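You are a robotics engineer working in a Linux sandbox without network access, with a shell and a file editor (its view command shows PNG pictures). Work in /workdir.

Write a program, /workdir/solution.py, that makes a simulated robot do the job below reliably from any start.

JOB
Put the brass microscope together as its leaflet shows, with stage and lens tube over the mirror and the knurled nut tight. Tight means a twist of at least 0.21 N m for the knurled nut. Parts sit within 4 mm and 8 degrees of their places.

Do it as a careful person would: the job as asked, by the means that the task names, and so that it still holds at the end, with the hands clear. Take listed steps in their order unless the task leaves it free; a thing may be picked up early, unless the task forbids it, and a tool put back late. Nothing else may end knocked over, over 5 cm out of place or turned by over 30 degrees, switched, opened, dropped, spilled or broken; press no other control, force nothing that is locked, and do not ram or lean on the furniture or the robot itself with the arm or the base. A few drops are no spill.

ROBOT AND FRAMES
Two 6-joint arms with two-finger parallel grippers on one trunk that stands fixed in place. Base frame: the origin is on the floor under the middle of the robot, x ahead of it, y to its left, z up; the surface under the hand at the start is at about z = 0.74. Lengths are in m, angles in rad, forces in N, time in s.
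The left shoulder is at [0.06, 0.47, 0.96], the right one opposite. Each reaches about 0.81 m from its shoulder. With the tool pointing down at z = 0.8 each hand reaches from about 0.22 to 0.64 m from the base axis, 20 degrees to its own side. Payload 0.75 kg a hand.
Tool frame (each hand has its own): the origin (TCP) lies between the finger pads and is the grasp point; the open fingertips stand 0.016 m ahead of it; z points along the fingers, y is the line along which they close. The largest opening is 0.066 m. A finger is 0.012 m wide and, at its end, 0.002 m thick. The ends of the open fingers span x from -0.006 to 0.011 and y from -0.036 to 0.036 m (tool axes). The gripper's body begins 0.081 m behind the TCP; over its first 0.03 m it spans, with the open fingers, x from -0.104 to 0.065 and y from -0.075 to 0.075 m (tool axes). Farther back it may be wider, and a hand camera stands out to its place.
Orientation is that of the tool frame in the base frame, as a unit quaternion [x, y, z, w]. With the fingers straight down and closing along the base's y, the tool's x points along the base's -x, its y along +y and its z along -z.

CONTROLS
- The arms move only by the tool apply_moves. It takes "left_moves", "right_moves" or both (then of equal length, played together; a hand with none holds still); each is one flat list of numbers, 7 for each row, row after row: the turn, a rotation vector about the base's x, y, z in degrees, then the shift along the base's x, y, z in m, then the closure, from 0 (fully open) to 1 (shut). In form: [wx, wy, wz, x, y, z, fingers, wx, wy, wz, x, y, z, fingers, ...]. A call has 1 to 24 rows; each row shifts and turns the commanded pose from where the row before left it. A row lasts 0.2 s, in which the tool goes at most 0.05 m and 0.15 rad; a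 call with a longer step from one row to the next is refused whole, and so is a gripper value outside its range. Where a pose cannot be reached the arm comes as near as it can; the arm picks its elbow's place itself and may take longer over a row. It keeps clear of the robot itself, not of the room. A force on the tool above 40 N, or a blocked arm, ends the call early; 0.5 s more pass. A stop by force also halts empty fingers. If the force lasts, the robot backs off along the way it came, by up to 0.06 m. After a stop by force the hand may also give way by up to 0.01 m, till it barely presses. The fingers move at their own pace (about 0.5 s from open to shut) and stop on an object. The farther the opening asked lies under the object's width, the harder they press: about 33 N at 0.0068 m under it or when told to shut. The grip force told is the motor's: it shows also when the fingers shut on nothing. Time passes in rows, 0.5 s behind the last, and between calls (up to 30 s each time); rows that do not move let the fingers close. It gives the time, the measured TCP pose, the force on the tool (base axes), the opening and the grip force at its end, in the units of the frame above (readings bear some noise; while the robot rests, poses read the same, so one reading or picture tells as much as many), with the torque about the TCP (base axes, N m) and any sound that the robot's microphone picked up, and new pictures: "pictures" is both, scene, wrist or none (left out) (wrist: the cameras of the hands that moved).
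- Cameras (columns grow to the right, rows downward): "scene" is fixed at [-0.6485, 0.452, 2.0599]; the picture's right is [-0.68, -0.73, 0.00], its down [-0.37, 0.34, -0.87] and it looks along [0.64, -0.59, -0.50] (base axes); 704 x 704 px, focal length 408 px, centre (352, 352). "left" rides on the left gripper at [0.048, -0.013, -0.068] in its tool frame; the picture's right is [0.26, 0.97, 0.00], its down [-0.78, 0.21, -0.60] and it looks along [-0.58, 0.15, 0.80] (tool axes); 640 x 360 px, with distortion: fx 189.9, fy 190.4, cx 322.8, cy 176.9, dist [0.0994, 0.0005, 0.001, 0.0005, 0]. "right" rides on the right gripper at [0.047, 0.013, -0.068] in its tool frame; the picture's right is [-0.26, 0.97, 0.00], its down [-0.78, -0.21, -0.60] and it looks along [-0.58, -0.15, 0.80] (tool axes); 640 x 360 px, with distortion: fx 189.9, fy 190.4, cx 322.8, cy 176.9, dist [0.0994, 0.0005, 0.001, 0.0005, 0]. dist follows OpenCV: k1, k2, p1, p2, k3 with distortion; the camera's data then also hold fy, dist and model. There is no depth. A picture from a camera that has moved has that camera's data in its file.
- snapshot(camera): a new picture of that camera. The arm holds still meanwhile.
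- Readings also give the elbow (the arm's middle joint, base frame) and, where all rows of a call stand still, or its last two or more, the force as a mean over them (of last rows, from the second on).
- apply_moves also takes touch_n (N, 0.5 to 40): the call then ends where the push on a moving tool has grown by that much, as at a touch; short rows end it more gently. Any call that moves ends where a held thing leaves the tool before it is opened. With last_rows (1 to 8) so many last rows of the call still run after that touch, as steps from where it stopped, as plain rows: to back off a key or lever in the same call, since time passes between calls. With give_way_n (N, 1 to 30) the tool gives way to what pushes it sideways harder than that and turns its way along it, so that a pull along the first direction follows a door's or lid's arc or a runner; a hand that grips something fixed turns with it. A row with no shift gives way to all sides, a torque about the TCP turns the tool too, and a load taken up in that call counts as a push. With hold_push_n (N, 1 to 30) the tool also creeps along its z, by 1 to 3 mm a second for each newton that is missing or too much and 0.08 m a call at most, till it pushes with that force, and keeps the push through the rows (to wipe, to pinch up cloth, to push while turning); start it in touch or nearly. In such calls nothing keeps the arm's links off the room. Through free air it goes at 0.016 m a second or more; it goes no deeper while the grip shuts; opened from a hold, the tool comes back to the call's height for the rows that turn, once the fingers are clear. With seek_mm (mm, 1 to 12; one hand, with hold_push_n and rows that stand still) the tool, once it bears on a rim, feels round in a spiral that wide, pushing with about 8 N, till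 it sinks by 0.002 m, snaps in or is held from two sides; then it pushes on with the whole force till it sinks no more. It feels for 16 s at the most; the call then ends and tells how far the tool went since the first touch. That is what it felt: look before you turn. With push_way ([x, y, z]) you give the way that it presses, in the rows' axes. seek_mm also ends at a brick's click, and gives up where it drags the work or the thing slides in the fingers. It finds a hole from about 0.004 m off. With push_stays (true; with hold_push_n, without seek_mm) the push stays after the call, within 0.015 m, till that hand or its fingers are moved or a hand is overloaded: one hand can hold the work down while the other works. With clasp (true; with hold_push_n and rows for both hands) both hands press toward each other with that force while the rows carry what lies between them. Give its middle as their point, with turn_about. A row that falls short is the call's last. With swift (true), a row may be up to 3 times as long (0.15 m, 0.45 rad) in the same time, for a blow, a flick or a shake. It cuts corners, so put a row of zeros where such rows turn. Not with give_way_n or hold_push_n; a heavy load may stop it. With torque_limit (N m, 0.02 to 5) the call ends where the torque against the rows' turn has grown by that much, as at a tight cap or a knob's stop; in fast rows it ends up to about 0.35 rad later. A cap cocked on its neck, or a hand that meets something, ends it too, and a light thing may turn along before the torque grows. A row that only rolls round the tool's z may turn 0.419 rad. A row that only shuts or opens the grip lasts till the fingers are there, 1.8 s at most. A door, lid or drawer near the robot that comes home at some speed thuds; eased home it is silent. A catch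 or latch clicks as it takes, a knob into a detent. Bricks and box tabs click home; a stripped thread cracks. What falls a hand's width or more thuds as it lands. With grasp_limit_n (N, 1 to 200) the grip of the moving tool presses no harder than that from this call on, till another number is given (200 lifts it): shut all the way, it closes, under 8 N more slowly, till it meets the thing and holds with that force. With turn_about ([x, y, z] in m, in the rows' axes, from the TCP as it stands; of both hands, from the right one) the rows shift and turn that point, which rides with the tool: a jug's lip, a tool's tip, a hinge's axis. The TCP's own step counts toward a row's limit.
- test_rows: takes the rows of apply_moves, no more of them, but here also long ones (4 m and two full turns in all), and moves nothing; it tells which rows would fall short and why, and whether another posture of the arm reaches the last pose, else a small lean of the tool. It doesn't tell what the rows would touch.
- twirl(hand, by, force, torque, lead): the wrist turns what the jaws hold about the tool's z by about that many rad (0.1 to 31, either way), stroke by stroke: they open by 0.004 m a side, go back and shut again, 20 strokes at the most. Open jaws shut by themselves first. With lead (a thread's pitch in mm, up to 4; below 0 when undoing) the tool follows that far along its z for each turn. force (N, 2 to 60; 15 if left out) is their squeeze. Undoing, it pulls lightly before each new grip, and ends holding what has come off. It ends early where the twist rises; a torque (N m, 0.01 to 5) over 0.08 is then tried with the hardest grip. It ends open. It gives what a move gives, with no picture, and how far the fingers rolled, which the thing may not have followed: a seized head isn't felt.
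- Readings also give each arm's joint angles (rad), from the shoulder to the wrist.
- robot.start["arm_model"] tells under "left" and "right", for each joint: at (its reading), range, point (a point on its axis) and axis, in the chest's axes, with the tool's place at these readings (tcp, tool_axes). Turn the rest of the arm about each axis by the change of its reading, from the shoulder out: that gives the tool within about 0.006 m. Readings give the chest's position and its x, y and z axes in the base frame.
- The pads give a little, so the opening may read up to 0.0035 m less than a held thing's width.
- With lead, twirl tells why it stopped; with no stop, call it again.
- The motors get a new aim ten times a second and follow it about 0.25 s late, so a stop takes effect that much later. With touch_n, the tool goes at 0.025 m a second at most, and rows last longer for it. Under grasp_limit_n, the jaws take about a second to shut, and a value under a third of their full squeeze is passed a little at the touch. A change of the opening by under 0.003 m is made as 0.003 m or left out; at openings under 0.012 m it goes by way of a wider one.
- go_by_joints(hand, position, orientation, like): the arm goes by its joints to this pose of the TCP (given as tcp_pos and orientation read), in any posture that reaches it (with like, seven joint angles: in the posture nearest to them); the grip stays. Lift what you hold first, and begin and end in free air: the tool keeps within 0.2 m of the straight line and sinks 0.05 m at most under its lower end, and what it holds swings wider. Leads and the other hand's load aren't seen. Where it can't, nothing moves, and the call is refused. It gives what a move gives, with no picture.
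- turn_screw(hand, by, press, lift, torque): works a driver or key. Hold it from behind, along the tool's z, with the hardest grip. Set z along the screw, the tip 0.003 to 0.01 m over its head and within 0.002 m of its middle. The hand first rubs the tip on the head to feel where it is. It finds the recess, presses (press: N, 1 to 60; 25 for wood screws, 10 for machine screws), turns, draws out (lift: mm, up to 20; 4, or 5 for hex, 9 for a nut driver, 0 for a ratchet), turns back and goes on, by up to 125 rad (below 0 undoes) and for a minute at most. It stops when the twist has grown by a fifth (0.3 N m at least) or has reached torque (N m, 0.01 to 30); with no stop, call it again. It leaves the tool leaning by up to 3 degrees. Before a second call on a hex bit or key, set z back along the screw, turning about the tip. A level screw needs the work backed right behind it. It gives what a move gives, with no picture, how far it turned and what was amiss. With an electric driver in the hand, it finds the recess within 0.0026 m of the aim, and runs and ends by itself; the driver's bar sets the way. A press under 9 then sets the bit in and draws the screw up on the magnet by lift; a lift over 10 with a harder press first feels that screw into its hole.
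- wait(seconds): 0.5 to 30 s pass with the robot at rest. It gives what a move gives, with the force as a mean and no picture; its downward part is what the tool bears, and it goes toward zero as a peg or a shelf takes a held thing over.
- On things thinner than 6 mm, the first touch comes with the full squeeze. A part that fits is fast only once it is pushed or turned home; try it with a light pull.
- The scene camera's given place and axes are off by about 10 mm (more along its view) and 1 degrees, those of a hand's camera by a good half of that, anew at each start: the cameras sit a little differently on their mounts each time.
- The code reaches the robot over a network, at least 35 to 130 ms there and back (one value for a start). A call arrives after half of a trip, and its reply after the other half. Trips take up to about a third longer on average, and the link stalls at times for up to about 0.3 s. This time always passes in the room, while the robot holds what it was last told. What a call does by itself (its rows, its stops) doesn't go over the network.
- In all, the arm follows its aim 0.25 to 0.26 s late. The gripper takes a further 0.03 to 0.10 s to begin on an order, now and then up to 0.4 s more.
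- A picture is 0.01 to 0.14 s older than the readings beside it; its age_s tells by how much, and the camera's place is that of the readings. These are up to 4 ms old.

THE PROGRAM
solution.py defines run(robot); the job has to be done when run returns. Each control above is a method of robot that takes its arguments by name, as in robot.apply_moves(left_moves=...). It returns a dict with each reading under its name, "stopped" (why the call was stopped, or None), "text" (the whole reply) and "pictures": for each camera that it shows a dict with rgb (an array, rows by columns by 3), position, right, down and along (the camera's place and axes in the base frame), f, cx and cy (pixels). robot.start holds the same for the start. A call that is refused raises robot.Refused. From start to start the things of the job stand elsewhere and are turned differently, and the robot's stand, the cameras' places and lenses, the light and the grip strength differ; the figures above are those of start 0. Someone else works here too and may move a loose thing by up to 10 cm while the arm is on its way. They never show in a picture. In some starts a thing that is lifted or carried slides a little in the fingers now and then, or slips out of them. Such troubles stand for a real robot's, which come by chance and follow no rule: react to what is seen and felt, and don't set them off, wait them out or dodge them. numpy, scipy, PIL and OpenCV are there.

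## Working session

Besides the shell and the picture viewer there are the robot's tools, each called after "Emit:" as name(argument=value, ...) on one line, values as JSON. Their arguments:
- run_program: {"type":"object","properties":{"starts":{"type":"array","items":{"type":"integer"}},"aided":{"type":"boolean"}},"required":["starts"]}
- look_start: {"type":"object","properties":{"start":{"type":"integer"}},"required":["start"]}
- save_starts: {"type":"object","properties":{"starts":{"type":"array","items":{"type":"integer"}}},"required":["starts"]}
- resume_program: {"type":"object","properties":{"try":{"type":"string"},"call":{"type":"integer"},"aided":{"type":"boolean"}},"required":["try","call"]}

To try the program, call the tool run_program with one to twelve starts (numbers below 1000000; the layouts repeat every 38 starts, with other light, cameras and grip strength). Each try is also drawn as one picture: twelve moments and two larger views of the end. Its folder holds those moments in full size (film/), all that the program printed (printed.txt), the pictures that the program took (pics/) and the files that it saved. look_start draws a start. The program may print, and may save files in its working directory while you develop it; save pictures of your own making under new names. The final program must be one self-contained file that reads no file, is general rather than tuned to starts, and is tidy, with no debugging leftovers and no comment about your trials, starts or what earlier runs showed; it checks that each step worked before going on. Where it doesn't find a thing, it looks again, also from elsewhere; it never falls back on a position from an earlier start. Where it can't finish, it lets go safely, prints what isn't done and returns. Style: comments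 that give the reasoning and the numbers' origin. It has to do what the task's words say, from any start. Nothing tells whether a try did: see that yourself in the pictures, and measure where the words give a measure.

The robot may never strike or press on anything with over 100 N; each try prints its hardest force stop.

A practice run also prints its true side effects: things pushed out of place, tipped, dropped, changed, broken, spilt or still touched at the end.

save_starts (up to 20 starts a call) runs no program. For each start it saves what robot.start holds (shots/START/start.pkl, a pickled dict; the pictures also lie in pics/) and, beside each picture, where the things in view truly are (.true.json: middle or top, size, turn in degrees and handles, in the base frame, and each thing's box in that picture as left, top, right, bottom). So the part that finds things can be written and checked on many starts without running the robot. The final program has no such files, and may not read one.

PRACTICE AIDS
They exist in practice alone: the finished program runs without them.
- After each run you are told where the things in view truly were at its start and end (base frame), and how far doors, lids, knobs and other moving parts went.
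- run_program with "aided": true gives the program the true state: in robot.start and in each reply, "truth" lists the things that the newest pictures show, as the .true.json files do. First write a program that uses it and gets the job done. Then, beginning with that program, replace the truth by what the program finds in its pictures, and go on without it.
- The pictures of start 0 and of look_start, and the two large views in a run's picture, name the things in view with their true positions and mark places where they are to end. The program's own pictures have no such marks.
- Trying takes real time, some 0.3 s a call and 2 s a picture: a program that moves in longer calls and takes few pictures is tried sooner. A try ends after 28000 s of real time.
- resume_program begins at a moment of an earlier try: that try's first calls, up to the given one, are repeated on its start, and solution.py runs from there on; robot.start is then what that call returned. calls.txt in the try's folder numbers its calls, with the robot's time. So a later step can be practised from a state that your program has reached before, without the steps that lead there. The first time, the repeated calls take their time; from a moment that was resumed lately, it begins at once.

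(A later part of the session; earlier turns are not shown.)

```bash
cd /workdir; cat src/c_view.py src/d_parts.py
```

```text
# ------------------------------------------------------------------ pictures
# How each material looks, with the colours divided by the table's: mean and
# spread of the brightness, then of the yellowness (red minus blue).
LOOKS = np.array([
    (0.80, 0.25, 0.03, 0.11),   # WOOD
    (0.62, 0.28, 0.43, 0.15),   # BRASS
    (0.26, 0.18, -0.06, 0.14),  # BLACK
    (0.72, 0.38, -0.08, 0.28),  # STEEL
    (0.40, 0.15, 0.18, 0.10),   # RED
    (0.14, 0.16, 0.18, 0.16),   # SHADE: the inside of a hole
    (0.70, 0.60, 0.00, 0.35),   # ANY
])


class View:
    """One picture of a hand camera, with its lens model."""

    def __init__(self, picture):
        self.rgb = picture["rgb"]
        self.focal = np.array([picture["f"], picture.get("fy", picture["f"])])
        self.centre = np.array([picture["cx"], picture["cy"]]) - 0.2
        self.dist = np.asarray(picture.get("dist", np.zeros(5)), float)
        self.size = np.array(self.rgb.shape[1::-1])
        self.hidden = np.zeros(self.rgb.shape[:2], np.uint8)
        self.set_wood(self.wood_colour())

    def wood_colour(self):
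        """The table is the commonest light orange colour in the picture."""
        rgb = self.rgb[::4, ::4].reshape(-1, 3).astype(np.float32) + 1
        warmth = np.log(rgb[:, 0] / rgb[:, 2])
        wood = (warmth > 0.3) & (warmth < 0.95) & (rgb[:, 1] > 70) & (rgb[:, 1] > 0.68 * rgb[:, 0])
        return np.median(rgb[wood], 0) if wood.sum() > 200 else np.array([190.0, 150.0, 105.0])

    def set_wood(self, colour):
        red, green, blue = cv2.split(self.rgb.astype(np.float32) / np.float32(colour))
        self.looks = cv2.merge([(red + green + blue) / 3, red - blue, red - green])

    def project(self, points):
        k1, k2, p1, p2, k3 = self.dist
        x, y = (points[..., i] / np.maximum(points[..., 2], 1e-3) for i in (0, 1))
        r2 = np.minimum(x * x + y * y, 9.0)
        grow = 1 + r2 * (k1 + r2 * (k2 + r2 * k3))
        bent = np.stack([x * grow + 2 * p1 * x * y + p2 * (r2 + 2 * x * x),
                         y * grow + 2 * p2 * x * y + p1 * (r2 + 2 * y * y)], -1)
        return bent * self.focal + self.centre

    def rays(self, pixels):
        flat = (np.asarray(pixels, float) - self.centre) / self.focal
        guess = np.c_[flat / np.sqrt(1 + self.dist[0] * (flat ** 2).sum(1, keepdims=True)), np.ones(len(flat))]
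        for _ in range(5):
            slope = 1 + 2.5 * self.dist[0] * (guess[:, :2] ** 2).sum(1, keepdims=True)
            guess[:, :2] += (pixels - self.project(guess)) / self.focal / slope
        return guess / norm(guess)[:, None]

    def inside(self, pixels, margin=2):
        return ((pixels > margin) & (pixels < self.size - 1 - margin)).all(-1)

    def free(self, pixels):
        """Whether these pixels lie in the picture and clear of the fingers."""
        spot = np.clip(np.rint(pixels), 0, self.size - 1).astype(int)
        return self.inside(pixels) & (self.hidden[spot[..., 1], spot[..., 0]] == 0)

    def sample(self, pixels):
        pixels = np.ascontiguousarray(pixels, np.float32)
        return cv2.remap(self.looks, pixels, None, cv2.INTER_CUBIC, borderMode=cv2.BORDER_REPLICATE)

    def cover(self, solids, place):
        """The mask of the pixels that these solids cover."""
        mask = np.zeros_like(self.hidden)
        for solid in solids:
            ends = apply(place, solid.hull.points)[solid.hull.ends]
            along = np.linspace(0, 1, 6)[:, None, None]
            points = (ends[:, 0] * along + ends[:, 1] * (1 - along)).reshape(-1, 3)
            points = points[points[:, 2] > 2 * MM]
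            if len(points) > 2:
                # Straight lines bend in the picture, so take the outline before the lens.
                ring = cv2.convexHull(np.float32(points[:, :2] / points[:, 2:]))[:, 0]
                ring = np.linspace(ring, np.roll(ring, -1, 0), 16, axis=1).reshape(-1, 2)
                outline = self.project(np.c_[np.clip(ring, -20, 20), np.ones(len(ring))])
                cv2.fillPoly(mask, [np.rint(outline).astype(np.int32)], 1)
        return mask


class Outline:
    """Points on those edges of a model that should show in a view, about `spacing` pixels apart."""

    def __init__(self, view, solids, place, others=(), spacing=2.0, behind=WOOD, creases=True):
        eye = inv(place)[:3, 3]
        starts, ends, tags = [], [], []
        for number, solid in enumerate(solids):
            for is_hole, hull in enumerate((solid.hull, solid.hole)):
                if hull is not None:
                    a, b = hull.points[hull.ends[:, 0]], hull.points[hull.ends[:, 1]]
                    front = np.einsum("ijk,ik->ij", hull.normals, eye - a) > 0
                    shows = hull.sharp if is_hole else (front[:, 0] != front[:, 1]) | (front.all(1) & hull.sharp)
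                    starts.append(a[shows])
                    ends.append(b[shows])
                    tags.append(np.c_[np.full((shows.sum(), 2), (number, is_hole)), hull.ends[shows]])
        starts, ends = np.vstack(starts), np.vstack(ends)
        # Fine steps along every edge first, then thinned to an even spacing in the picture.
        count = np.ceil(norm(ends - starts) / (0.6 * MM)).astype(int)
        edge = np.repeat(np.arange(len(count)), count)
        part = (np.arange(len(edge)) - (np.cumsum(count) - count)[edge] + 0.5) / count[edge]
        step = (ends - starts)[edge] / count[edge, None]
        points = starts[edge] + (ends - starts)[edge] * part[:, None]
        seen = apply(place, points)
        pixels = view.project(seen)
        tangent = view.project(apply(place, points + step)) - pixels
        shown = (seen[:, 2] > 10 * MM) & view.inside(pixels) & (norm(tangent) > 1e-3)
        keep = np.nonzero(np.diff(np.cumsum(norm(tangent) * shown) // spacing, prepend=0) > 0)[0]
        self.whole = len(keep)
        keep = keep[view.free(pixels[keep])]
        pixels, tangent = pixels[keep], tangent[keep] / norm(tangent[keep])[:, None]
        across = np.c_[-tangent[:, 1], tangent[:, 0]]
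        # One ray at the edge tells whether it is in sight, one to each side what meets there.
        rays = view.rays(np.vstack([pixels, pixels - across, pixels + across]))
        depth, normal, stuff, owner = (a.reshape(3, len(keep), *a.shape[1:])
                                       for a in cast([(solids, place), *others], rays))
        stuff[owner < 0] = behind
        far = norm(seen[keep])
        clear = (depth[0] > far - 0.7 * MM) & ~((owner[1:] > 0) & (depth[1:] < far - 2 * MM)).any(0)
        with np.errstate(invalid="ignore"):
            jump = np.abs(depth[1] - depth[2]) > 4 * MM + 0.03 * far
        crease = ((normal[1] * normal[2]).sum(1) < 0.8) | jump
        differs = stuff[1] != stuff[2]
        good = clear & (differs | crease & creases) & (owner[1:] == 0).any(0)
        self.points, self.pixels, self.across = points[keep][good], pixels[good], across[good]
        self.stuff = stuff[1:, good]
        # An edge within one material often doesn't show at all.
        self.weight = np.where(differs[good], 1.0, 0.4)
        self.tags, self.part = np.vstack(tags)[edge[keep][good]], part[keep][good]

    def __len__(self):
        return len(self.points)

    def slopes(self, view, place):
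        """How far each point moves across its edge (pixels) for a change of the pose."""
        moves = np.concatenate([np.cross(np.eye(3)[:, None], self.points), np.tile(np.eye(3)[:, None], (1, len(self), 1))])
        moved = view.project(apply(place, self.points + 1e-5 * moves)) - self.pixels
        return (moved * self.across).sum(-1).T / 1e-5

    def find_edges(self, view, reach, most=5):
        """The best edges in the picture across each point: their offsets, and 0..1 for how well they match."""
        offsets = np.arange(-reach - 3, reach + 3.1, 0.5)
        line = self.pixels[:, None] + offsets[:, None] * self.across[:, None]
        along = self.across[:, None, ::-1] * (1, -1)
        looks = sum(view.sample(line + side * along) for side in (-0.8, 0, 0.8))[..., :2] / 3
        slope = ndimage.gaussian_filter1d(looks, 1.2, axis=1, order=1) * 2
        strength = np.hypot(slope[..., 0], 1.5 * slope[..., 1])
        odd = 0
        for stuff, samples in zip(self.stuff, (4, -4)):
            # Two pixels to each side the colour should be that of the material there.
            usual = LOOKS[stuff, None]
            odd = odd + ((np.roll(looks, samples, 1) - usual[..., ::2]) ** 2 / usual[..., 1::2] ** 2).sum(-1)
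        before, after = np.roll(strength, 1, 1), np.roll(strength, -1, 1)
        peak = (strength > before) & (strength >= after) & (np.abs(offsets) <= reach) & view.free(line)
        match = peak * strength ** 2 / (strength ** 2 + 0.06 ** 2) * np.exp(-0.3 * np.maximum(odd - 3, 0))
        exact = offsets + 0.25 * (after - before) / np.maximum(2 * strength - before - after, 1e-9)
        best = np.argsort(-match, 1)[:, :most]
        match = np.take_along_axis(match, best, 1)
        return np.where(match > 0, np.take_along_axis(exact, best, 1), 0), match


class Fit:
    """A model's pose in a camera from the edges in the picture, searched round a guess.

    `information` is what the picture alone tells about the pose, `score` the
    share of the outline that lies on matching edges."""
    STRAY = 0.06  # the weight of "this edge isn't there"

    def __init__(self, view, solids, guess, covariance, others=(), behind=WOOD, creases=True, rounds=3):
        self.place, self.score, self.count = guess, 0.0, 0
        self.information = np.zeros((6, 6))
        prior = np.linalg.inv(covariance)
        for number in range(rounds):
            outline = Outline(view, solids, self.place, others, behind=behind, creases=creases)
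            if len(outline) < 12:
                self.score = 0.0
                return
            slopes = outline.slopes(view, self.place)
            doubt = np.sqrt(np.einsum("ij,jk,ik->i", slopes, covariance, slopes))
            reach = int(np.clip(2.5 * np.percentile(doubt, 80) + 2, 4, 30 if number == 0 else 8 // number))
            self.offsets, self.match = outline.find_edges(view, reach)
            self.slopes, self.outline = slopes, outline
            # Errors of the model repeat along an edge: at most about 60 points count as independent.
            self.share = outline.weight / max(2.0, outline.weight.sum() / 60)
            pull = change_from(self.place, guess)
            starts = self.search(covariance, reach) if number == 0 else [np.zeros(6)]
            widths = (2.0, 1.4, 1.0, 0.7) if number == 0 else (1.0, 0.7, 0.5, 0.5)
            step = max((self.climb(start, widths, prior, pull) for start in starts), key=lambda c: c[0])[1]
            self.place = changed(self.place, step)
        self.miss = self.offsets - (slopes @ step)[:, None]
        belief = self.belief(self.miss, 0.5).sum(1)
        self.information = (slopes.T * (belief * self.share)) @ slopes / 0.5 ** 2
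        self.hits = (np.minimum(2 * self.match, 1) * np.exp(-0.5 * (self.miss / 0.9) ** 2)).max(1)
        self.score = np.average(self.hits, weights=outline.weight ** 2)
        self.count = len(outline)
        self.step = change_from(guess, self.place)
        self.pull = (self.information + prior) @ self.step
        self.surprise = self.step @ prior @ self.step

    def belief(self, miss, width):
        near = self.match * np.exp(-0.5 * (miss / width) ** 2)
        return near / (near.sum(1, keepdims=True) + self.STRAY)

    def search(self, covariance, reach):
        """Try many poses from the guess's spread, and return a few good ones that differ."""
        grid = np.arange(-reach - 1, reach + 1.1, 0.5)
        width = max(1.2, reach / 10)
        near = (self.match[..., None] * np.exp(-0.5 * ((self.offsets[..., None] - grid) / width) ** 2)).sum(1)
        gain = np.log1p(near / self.STRAY) * self.share[:, None]
        gain[:, [0, -1]] = 0
        draws = np.random.default_rng(0).normal(size=(2000, 6)) * 1.2
        steps = draws @ np.linalg.cholesky(covariance).T
        moves = steps @ self.slopes.T
        cells = np.clip(np.rint((moves - grid[0]) * 2), 0, len(grid) - 1).astype(int)
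        value = gain[np.arange(len(gain)), cells].sum(1) - 0.5 * (draws ** 2).sum(1)
        starts = [np.zeros(6)]
        for _ in range(4):
            best = value.argmax()
            starts.append(steps[best])
            value[np.abs(moves - moves[best]).mean(1) < width] = -np.inf
        return starts

    def climb(self, step, widths, prior, pull):
        for width in np.repeat(widths, 2):
            belief = self.belief(self.offsets - (self.slopes @ step)[:, None], width)
            weighted = self.slopes.T * self.share / width ** 2
            step = np.linalg.solve((weighted * belief.sum(1)) @ self.slopes + prior,
                                   weighted @ (belief * self.offsets).sum(1) + prior @ pull)
        miss = self.offsets - (self.slopes @ step)[:, None]
        near = (self.match * np.exp(-0.5 * (miss / widths[-1]) ** 2)).sum(1)
        return self.share @ np.log1p(near / self.STRAY) - 0.5 * (step - pull) @ prior @ (step - pull), step


# ------------------------------------------------------------------ the kit
# All sizes are in mm and were measured in pictures of the parts. A part's frame
# is the one it has in the microscope: z up, x from the post towards the mirror,
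# the origin at its lowest level.
TABLE = 0.74
OPTICAL_AXIS = 60.0  # from the post


class Part:
    """A thing's shape, its place on the foot and the way to hold it.

    seat: where its origin ends in the foot's frame. travel: how far it goes down
    from the first touch to the seat. pinch: the point between the pads; ahead:
    how far that lies in front of the TCP. width: the opening there. sides: the
    headings that the tool's x may have in the part's frame (none: it is round)."""

    def __init__(self, solids, seat=None, travel=0, pinch=(0, 0, 0), ahead=0, width=0, sides=()):
        self.solids = solids
        self.seat = None if seat is None else pose(at=np.multiply(seat, MM))
        self.travel, self.ahead, self.width = travel * MM, ahead * MM, width * MM
        self.pinch = np.multiply(pinch, MM)
        self.sides = np.multiply(sides, DEG)
        self.round = len(sides) == 0
        points = np.vstack([solid.hull.skin(4 * MM) for solid in solids])
        self.points = points[np.unique(np.rint(points / (4 * MM)), axis=0, return_index=True)[1]]
        self.middle = (points.min(0) + points.max(0)) / 2
        self.radius = norm(points - self.middle).max()
        self.height = points[:, 2].max()


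def on_swivel(points):
    """The mirror's disc leans by 40 degrees about an axis 32.6 mm above the peg's end."""
    return points @ rot(y=40 * DEG).T + (0, 0, 32.6)


PARTS = {
    "foot": Part([
        Solid(BLACK, slab((-24.1, 22.7), (-49.7, 49.7), 16.9, 4.2, 8, 5.3)),
        *[Solid(BLACK, slab((12.7, 110.3), y, 18.9, 8, 8.8, 5.9)) for y in ((27.2, 50), (-50, -27.2))],
        Solid(BLACK, box((51.2, 68.8), (-30, 30), (0, 4.8))),
        Solid(BRASS, drum(17.8, 4.8, 19.5, OPTICAL_AXIS), drum(6.8, 5.8, 19.5, OPTICAL_AXIS)),
        Solid(BRASS, drum(35.8, 18.9, 20.8)),
        Solid(BRASS, drum(23, 20.8, 60.1)),
        Solid(BRASS, drum(33.5, 60.1, 62.7)),
        Solid(STEEL, np.vstack([square(11.9, 62.7, 130.7), square(7.5, 131.2, 132.6)])),
        Solid(STEEL, lathe((7.5, 132.6), (7.5, 147.7), (5.9, 148.5))),
    ], pinch=(0, 0, 76), width=12, sides=(0, 90, 180, 270)),
    "block": Part([
        Solid(RED, box((-85, 85), (-30, 30), (0, 33.5))),
        *[Solid(SHADE, drum(d, 32.5, 33.6, x)) for d, x in ((10, 56), (19.8, 0), (24.9, -55))],
    ], sides=(0, 180)),
    "mirror": Part([
        Solid(BRASS, drum(6.5, 0, 14)),
        Solid(BRASS, box((-5.7, 5.7), (-19.3, 19.3), (14, 15.6))),
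        *[Solid(BRASS, box((-5.7, 5.7), (side * 17.3, side * 19.3), (15.6, 38.4))) for side in (1, -1)],
        Solid(BRASS, on_swivel(drum(33, -2, 2))),
        Solid(ANY, on_swivel(drum(30, 0, 2.2))),
    ], seat=(OPTICAL_AXIS, 0, 5.5), travel=14, pinch=(0, 0, 31), ahead=2, width=38.5, sides=(0, 180)),
    "stage": Part([
        Solid(BLACK, square(25.5, 0, 17.9), square(12.3, 0, 17.9)),
        Solid(BLACK, box((12.75, 24.1), (-13, 13), (0, 4.4))),
        Solid(BLACK, box((24.1, 92), (-35, 35), (0, 4.5)), drum(15.3, 0, 4.5, OPTICAL_AXIS)),
        *[Solid(STEEL, box((35.4, 74.1), (side * 21.6, side * 26.5), (4.5, 5.6))) for side in (1, -1)],
    ], seat=(0, 0, 62.7), travel=85.8, pinch=(0, 0, 14), ahead=8.5, width=25.5, sides=(90, 270)),
    "column": Part([
        Solid(BRASS, drum(24.8, 0, 34.3), drum(17.2, 0, 34.3)),
    ], seat=(0, 0, 80.5), travel=68, pinch=(0, 0, 22), width=24.8),
    "arm": Part([
        Solid(BRASS, square(25.5, 0, 17.7), square(12.3, 0, 17.7)),
        Solid(BRASS, box((12.75, 44.5), (-6.6, 6.6), (2.6, 14.9))),
        Solid(BRASS, drum(33.8, 0, 24, OPTICAL_AXIS), drum(23.9, 0, 24, OPTICAL_AXIS)),
    ], seat=(0, 0, 114.7), travel=33.8, pinch=(28, 0, 10), ahead=7, width=13.2, sides=(0, 180)),
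    "nut": Part([
        Solid(BRASS, drum(29.6, 4.3, 15), drum(7.9, 4.3, 15)),
        Solid(BRASS, drum(16, 0, 4.3), drum(7.9, 0, 4.3)),
    ], seat=(0, 0, 132.4), travel=16.1, pinch=(0, 0, 10), ahead=7, width=29.6),
    "tube": Part([
        Solid(STEEL, drum(12.2, 0, 16.1)),
        Solid(BRASS, lathe((16.7, 16.1), (23.4, 19.9), (23.4, 56.4))),
        Solid(BLACK, drum(33, 56.4, 60.8)),
        Solid(BRASS, drum(23.4, 60.8, 111), drum(18.8, 81, 111)),
    ], seat=(OPTICAL_AXIS, 0, 82.3), travel=56.4, pinch=(0, 0, 88), width=23.4),
    "eyepiece": Part([
        Solid(STEEL, drum(17.6, 0, 20.6)),
        Solid(BLACK, drum(26.3, 20.6, 32.3)),
        Solid(STEEL, drum(9.9, 31.3, 32.4)),
    ], seat=(OPTICAL_AXIS, 0, 172.7), travel=20.6, pinch=(0, 0, 27), ahead=4, width=26.3),
}
ORDER = ("mirror", "stage", "column", "arm", "nut", "tube", "eyepiece")  # the leaflet's
```

```bash
cd /workdir; cat src/e_arm.py src/f_belief.py src/g_hand.py
```

```text
# ------------------------------------------------------------------ the robot
SIDES = ("left", "right")
FULL_GAP = 66 * MM
PAD_MIDDLE = 2.5 * MM  # the fingers' ends span x from -6 to 11 mm


def mount(side):
    """The hand camera in the tool frame, as it is meant to sit."""
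    s = 1 if side == "left" else -1
    axes = [[0.2564 * s, -0.7757, -0.5766], [0.9666, 0.206 * s, 0.1527 * s], [0, -0.5965, 0.8026]]
    return pose(Rotation.from_matrix(axes).as_matrix(), (0.0475, -0.0127 * s, -0.068))


@functools.lru_cache
def fingers(gap_mm):
    """Both fingers' blades, then their roots, in the tool frame; measured in the hand's pictures."""
    blade = np.vstack([box((-1.9, 8.2), (0, 1.8), [15.2]), box((-16.9, 17.5), (3, 17), [-28])])
    root = np.vstack([box((-17.4, 18), (2.5, 18), [-26]), box([40], (4, 26), [-50]), box((-24, 40), (4, 26), [-72])])
    return [Solid(BLACK, (piece + (0, gap_mm / 2, 0)) * (1, side, 1)) for piece in (blade, root) for side in (1, -1)]


# The gripper's body, the camera and the wrist, with room to spare.
PALM = [Solid(BLACK, box((-104, 65), (-75, 75), (-115, -81))),
        Solid(BLACK, box((28, 72), (-36, 36), (-85, -50))),
        Solid(BLACK, box((-55, 55), (-55, 55), (-240, -111)))]


def about(axis, angle):
    """Turns about x, y or z (0, 1, 2) by each of these angles."""
    i, j = (axis + 1) % 3, (axis + 2) % 3
    out = np.zeros(np.shape(angle) + (4, 4)) + np.eye(4)
    out[..., i, i] = out[..., j, j] = np.cos(angle)
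    out[..., j, i], out[..., i, j] = np.sin(angle), -np.sin(angle)
    return out


class Arm:
    """The six joints that move, with the lengths and ranges of the robot's arm_model."""
    AXES = (2, 1, 1, 0, 1, 0)
    UPPER, FOREARM, HAND = np.array([0.06, 0, 0.3]), 0.3, 0.19975
    LINKS = (np.eye(4), pose(rot(y=-np.pi / 2), UPPER), shift(FOREARM), np.eye(4), np.eye(4),
             pose(rot(y=np.pi / 2), (HAND, 0, 0)))
    # Narrower than the true ranges: clear of the stops, of a stretched elbow and of a straight wrist.
    LOW = np.array([-2.9, -1.7, 0.55, -2.9, 0.3, -2.95])
    HIGH = np.array([2.9, 1.17, 2.9, 2.9, 2.1, 2.95])

    def __init__(self, side):
        s = -1 if side == "left" else 1
        self.signs = np.array([s, 1, 1, s, 1, s])
        self.shoulder = np.array([0.06, -0.47 * s, 0.96])

    def frames(self, joints):
        """Each joint's frame, and last the tool's."""
        frames = [pose(at=self.shoulder)]
        for number, (axis, link) in enumerate(zip(self.AXES, self.LINKS)):
            frames.append(frames[-1] @ about(axis, self.signs[number] * joints[..., number]) @ link)
        return frames

    def tool(self, joints):
        return self.frames(joints)[-1]

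    def slopes(self, joints):
        """The change of the tool's pose for each joint's turn."""
        *frames, tool = self.frames(joints)
        return np.array([carry_change(inv(tool) @ frame)[:, axis] for frame, axis in zip(frames, self.AXES)]).T * self.signs

    def joints(self, tool):
        """The joints for one tool pose or many; a pose out of reach gives a stretched elbow."""
        wrist = tool[..., :3, 3] - self.HAND * tool[..., :3, 2] - self.shoulder
        upper, crank = norm(self.UPPER), np.arctan2(self.UPPER[0], self.UPPER[2])
        bend = np.arccos(np.clip((norm(wrist) ** 2 - upper ** 2 - self.FOREARM ** 2) / (2 * upper * self.FOREARM), -1, 1))
        swing = np.arctan2(wrist[..., 1], wrist[..., 0])
        lift = (np.arctan2(norm(wrist[..., :2]), wrist[..., 2]) - crank
                - np.arctan2(self.FOREARM * np.sin(bend), upper + self.FOREARM * np.cos(bend)))
        rest = about(1, np.pi / 2 - lift - bend - crank) @ about(2, -swing) @ tool @ about(1, -np.pi / 2)
        return self.signs * np.stack([swing, lift, bend + crank, np.arctan2(rest[..., 1, 0], -rest[..., 2, 0]),
                                      np.arccos(np.clip(rest[..., 0, 0], -1, 1)),
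                                      np.arctan2(rest[..., 0, 1], rest[..., 0, 2])], -1)

    def room(self, joints):
        """The least angle left to any joint; below zero the pose is out of reach."""
        return np.minimum(joints - self.LOW, self.HIGH - joints).min(-1)


ARMS = {side: Arm(side) for side in SIDES}


# ------------------------------------------------------------------ belief
# The tool truly lies some degrees and millimetres from where the motors read it.
# Nearly all of that is a fixed offset in each joint and in the camera's mount;
# what is left (the "slack") changes as the posture does.
JOINT_DOUBT = np.array([1.1, 0.7, 0.8, 2.5, 1.8, 2.2]) * DEG
MOUNT_DOUBT = spread(0.5 * DEG, np.array([3.5, 3.5, 8]) * MM)
SLACK = spread(0.22 * DEG, 1.0 * MM)
SLACK_MEMORY = 2.0  # rad of joint travel


class Belief:
    """Where everything is, as one extended Kalman filter.

    Each frame hangs on a parent: the room (None), an arm, a tool or the foot. So
    a picture of any known thing also corrects the arm that took it."""

    def __init__(self):
        self.parent, self.local, self.slot = {}, {}, {}
        self.covariance = np.zeros((0, 0))
        self.read, self.offset = {}, {}
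        for side in SIDES:
            self.offset[side] = np.zeros(6)
            self.reserve(side + " arm", np.diag(JOINT_DOUBT ** 2))
            self.add(side, side + " arm", np.eye(4), SLACK)
            self.add(side + " camera", side, mount(side), MOUNT_DOUBT)

    def reserve(self, name, covariance):
        if name not in self.slot:
            self.slot[name] = slice(len(self.covariance), len(self.covariance) + 6)
            self.covariance = np.pad(self.covariance, (0, 6))
        slot = self.slot[name]
        self.covariance[slot] = self.covariance[:, slot] = 0
        self.covariance[slot, slot] = covariance

    def add(self, name, parent, local, covariance):
        self.parent[name], self.local[name] = parent, local
        self.reserve(name, covariance)

    def forget(self, name):
        self.parent.pop(name, None)

    def things(self):
        return [name for name in PARTS if name in self.parent]

    def loosen(self, name, covariance):
        self.covariance[self.slot[name], self.slot[name]] += covariance

    def set_joints(self, side, joints):
        kept = np.exp(-norm(joints - self.read.get(side, joints)) / SLACK_MEMORY)
        self.read[side] = joints
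        self.local[side] = changed(np.eye(4), kept * change_from(np.eye(4), self.local[side]))
        self.covariance[self.slot[side]] *= kept
        self.covariance[:, self.slot[side]] *= kept
        self.loosen(side, (1 - kept ** 2) * SLACK)

    def locate(self, name):
        """A frame's pose in the room, and how it changes with the filter's state."""
        slope = np.zeros((6, len(self.covariance)))
        if name is None:
            return np.eye(4), slope
        if name not in self.parent:
            side = name.split()[0]
            joints = self.read[side] + self.offset[side]
            slope[:, self.slot[name]] = ARMS[side].slopes(joints)
            return ARMS[side].tool(joints), slope
        place, slope = self.locate(self.parent[name])
        slope = carry_change(inv(self.local[name])) @ slope
        slope[:, self.slot[name]] += np.eye(6)
        return place @ self.local[name], slope

    def place(self, name):
        if name is None:
            return np.eye(4)
        if name not in self.parent:
            side = name.split()[0]
            return ARMS[side].tool(self.read[side] + self.offset[side])
        return self.place(self.parent[name]) @ self.local[name]

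    def between(self, frame, name):
        """The pose of `name` in `frame`, and how it changes with the state."""
        (a, a_slope), (b, b_slope) = self.locate(frame), self.locate(name)
        return inv(a) @ b, b_slope - carry_change(inv(b) @ a) @ a_slope

    def doubt(self, frame, name):
        slope = self.between(frame, name)[1]
        return slope @ self.covariance @ slope.T

    def hang(self, name, parent):
        """From now on the thing moves with this parent."""
        self.local[name], slope = self.between(parent, name)
        self.parent[name] = parent
        change = np.eye(len(self.covariance))
        change[self.slot[name]] = slope
        self.covariance = change @ self.covariance @ change.T

    def measure(self, frame, name, information, pull, noise=np.zeros((6, 6))):
        """Take in a measurement of `name` in `frame`; pull is the information times its difference from the belief."""
        slope = self.between(frame, name)[1]
        across = self.covariance @ slope.T
        gain = across @ np.linalg.inv(np.eye(6) + information @ (slope @ across + noise))
        self.covariance -= gain @ information @ across.T
        self.covariance = (self.covariance + self.covariance.T) / 2
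        step = gain @ pull
        for side in SIDES:
            self.offset[side] = self.offset[side] + step[self.slot[side + " arm"]]
        for each in self.parent:
            self.local[each] = changed(self.local[each], step[self.slot[each]])


# ------------------------------------------------------------------ moving
class Hand:
    """Moves one arm to true poses.

    Friction makes each joint stop short of its command by up to BAND, as if it had
    backlash, and the tool also rests off its command by a bias that depends on the
    posture. Both are added to the command. Only slow moves end at the band's edge
    every time; quick ones swing over and stick anywhere within it."""
    BAND = np.array([0.35, 0.6, 0.55, 0.3, 0.3, 0.3]) * DEG
    CREEP = np.array([0.15, 0.25, 0.35, 0.5, 0.5, 0.5]) * DEG  # a row's step in slow moves
    STILL = np.array([0.03, 0.03, 0.05, 0.1, 0.1, 0.15]) * DEG  # so near its goal a joint is left alone

    def __init__(self, rig, side):
        self.rig, self.belief, self.side, self.arm = rig, rig.belief, side, ARMS[side]
        self.command = None
        self.bias = np.zeros(6)
        self.ways = np.zeros(6)  # the side from which each joint is being pulled
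        self.closure = 0.0
        self.holds = None

    def read(self, reply):
        # The TCP's position is told more finely than the joints are.
        tool = self.arm.tool(np.delete(reply[self.side + "_joint angles"], 2))
        tool[:3, 3] = reply[self.side + "_tcp_pos"]
        self.joints = self.arm.joints(tool)
        self.gap = reply[self.side + "_finger_gap"]
        self.force = np.array(reply[self.side + "_ft_force"])
        self.belief.set_joints(self.side, self.joints)
        if self.command is None or reply.get("stopped"):
            self.command, self.bias, self.ways = tool, np.zeros(6), np.zeros(6)

    @property
    def place(self):
        return self.belief.place(self.side)

    def joints_for(self, tool):
        """What the motors read when the tool truly has this pose."""
        return self.arm.joints(tool @ inv(self.belief.local[self.side])) - self.belief.offset[self.side]

    def commands_for(self, joints):
        tools = self.arm.tool(joints)
        tools[..., :3, :3] = rot(*self.bias[:3]) @ tools[..., :3, :3]
        tools[..., :3, 3] += self.bias[3:]
        return tools

    def learn_bias(self):
        tool = self.arm.tool(self.joints + self.BAND * self.ways)
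        self.bias = np.r_[rotvec(self.command[:3, :3] @ tool[:3, :3].T), (self.command - tool)[:3, 3]]

    def play(self, commands, rest=0, picture=False, **options):
        """Send commanded poses as rows, then `rest` rows that stand still."""
        commands = [*commands, *[commands[-1] if len(commands) else self.command] * rest]
        for first in range(0, len(commands), 24):
            tools = np.array([self.command, *commands[first:first + 24]])
            turns = rotvec(tools[1:, :3, :3] @ inv_turns(tools[:-1])) / DEG
            rows = np.c_[turns, np.diff(tools[:, :3, 3], axis=0), np.full(len(turns), self.closure)]
            self.command = tools[-1]
            shows = "wrist" if picture and first + 24 >= len(commands) else "none"
            reply = self.rig.call("apply_moves", **{self.side + "_moves": rows.ravel().tolist()}, pictures=shows, **options)
            if reply["stopped"]:
                break
        return reply

    def follow(self, corners, pace=0.035, rest=2, **options):
        """Go quickly through these joint positions, `pace` metres a row."""
        corners = np.vstack([self.joints + self.BAND * self.ways, corners])
        aims = np.vstack([np.linspace(a, b, 2 + int(np.abs(b - a).max() / 0.02)) for a, b in zip(corners, corners[1:])])
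        self.learn_bias()
        tools = self.arm.tool(aims)
        turned = norm(rotvec(inv_turns(tools[:-1]) @ tools[1:, :3, :3]))
        # A row may turn by 0.15 rad; the move starts and ends gently.
        rows = np.r_[0, np.cumsum(np.maximum(norm(np.diff(tools[:, :3, 3], axis=0)) / pace, turned / min(0.135, 4 * pace)))]
        speed = np.r_[0.25, 0.6, np.ones(int(rows[-1])), 0.6, 0.25]
        marks = np.cumsum(speed) / speed.sum() * rows[-1]
        self.ways = np.zeros(6)
        return self.play(self.commands_for(np.array([np.interp(marks, rows, aim) for aim in aims.T]).T), rest, **options)

    def line(self, goal, **options):
        """Quickly and straight to a true tool pose."""
        return self.follow(self.joints_for(straight(self.place, goal)[1:]), **options)

    def ramp(self, *corners, speed=1.0, **options):
        """Go slowly through these joint commands."""
        aims = []
        for a, b in zip(corners, corners[1:]):
            aims += list(np.linspace(a, b, 2 + int((np.abs(b - a) / self.CREEP).max() / speed))[1:])
        return self.play(self.commands_for(np.array(aims)), rest=1, **options)

    def poise(self, goal, onward, tolerance=1 * MM, point=(0, 0, 0), tries=5):
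        """Bring a point of the tool's frame within `tolerance` of where `goal` puts it.

        Every joint arrives from the side it will be pulled from on the way to the
        pose `onward`, so that this next move starts straight."""
        target = self.joints_for(goal)
        ways = np.where(self.joints_for(onward) > target, 1.0, -1.0)
        for _ in range(tries):
            off = change_from(self.place, goal)
            if (self.ways == ways).all() and max(norm(off[3:] + np.cross(off[:3], point)), norm(off[:3]) / 12) < tolerance:
                return True
            self.learn_bias()
            left = (self.joints_for(goal) - self.joints) * ways
            again = (self.ways != ways) | (left < -self.STILL)
            start = self.joints + self.BAND * self.ways
            end = self.joints + ways * (np.where(again, left, np.maximum(left, 0)) + self.BAND)
            back = np.where(again, end - ways * (2 * self.BAND + 0.2 * DEG), start)
            self.ways = ways
            if self.ramp(start, back, end)["stopped"]:
                break
        return False

    def creep(self, goal, free=True, **options):
        """Slowly on to a true pose nearby. Unless `free`, the hand may be touching something."""
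        if free:
            self.learn_bias()
        target = self.joints_for(goal)
        start = self.arm.joints(pose(rot(*-self.bias[:3]) @ self.command[:3, :3], self.command[:3, 3] - self.bias[3:]))
        turns = (target - self.joints) * self.ways < -2 * self.STILL
        self.ways = np.where(turns | (self.ways == 0), np.sign(target - self.joints), self.ways)
        return self.ramp(start, target + self.BAND * self.ways, **options)

    def set_gap(self, gap, **options):
        self.closure = float(np.clip(1 - gap / FULL_GAP, 0, 1))
        return self.play([], rest=2, **options)


def inv_turns(poses):
    return poses[..., :3, :3].swapaxes(-1, -2)


def straight(start, goal, spacing=15 * MM):
    """Poses on the straight way from one pose to another, both included."""
    turn = rotvec(inv(start) @ goal)
    count = 2 + int(max(norm(goal[:3, 3] - start[:3, 3]) / spacing, norm(turn) / 0.1))
    return np.array([pose(start[:3, :3] @ rot(*turn * part), start[:3, 3] + (goal - start)[:3, 3] * part)
                     for part in np.linspace(0, 1, count)])


def raised(place, height):
    return shift(z=height) @ place


class Rig:
    """The robot, and what is believed about it and the parts."""

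    def __init__(self, robot):
        self.robot = robot
        self.belief = Belief()
        self.hands = {side: Hand(self, side) for side in SIDES}
        self.wood = {}
        for hand in self.hands.values():
            hand.read(robot.start)

    def call(self, name, **arguments):
        reply = getattr(self.robot, name)(**arguments)
        for hand in self.hands.values():
            hand.read(reply)
        return reply

    def picture(self, hand):
        view = View(hand.play([], rest=1, picture=True)["pictures"][hand.side])
        view.side, view.joints, view.gap = hand.side, hand.joints, round(hand.gap / MM)
        return view

    def fit(self, view, name, extra=np.zeros((6, 6))):
        """Look for a thing's edges near where it is believed to be."""
        belief, camera = self.belief, view.side + " camera"
        tool = inv(belief.local[camera])
        held = belief.parent[name] == view.side
        view.hidden[:] = 0 if held else cv2.dilate(view.cover(fingers(view.gap), tool), np.ones((7, 7), np.uint8))
        from_room = inv(belief.place(camera))
        others = [(PARTS[other].solids, from_room @ belief.place(other)) for other in belief.things() if other != name]
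        if held:
            others.append((fingers(view.gap), tool))
        covariance = 1.5 * belief.doubt(camera, name) + spread(0.3 * DEG, 0.5 * MM) + extra
        return Fit(view, PARTS[name].solids, from_room @ belief.place(name), covariance, others)

    def take_in(self, view, name, fit):
        # What the model's own errors leave open, more so along the line of sight.
        sight = inv(fit.place)[:3, 3]
        noise = spread(0.25 * DEG, 0.15 * MM)
        noise[3:, 3:] += np.outer(sight, sight) * 0.003 ** 2
        self.belief.measure(view.side + " camera", name, fit.information, fit.pull, noise)
```

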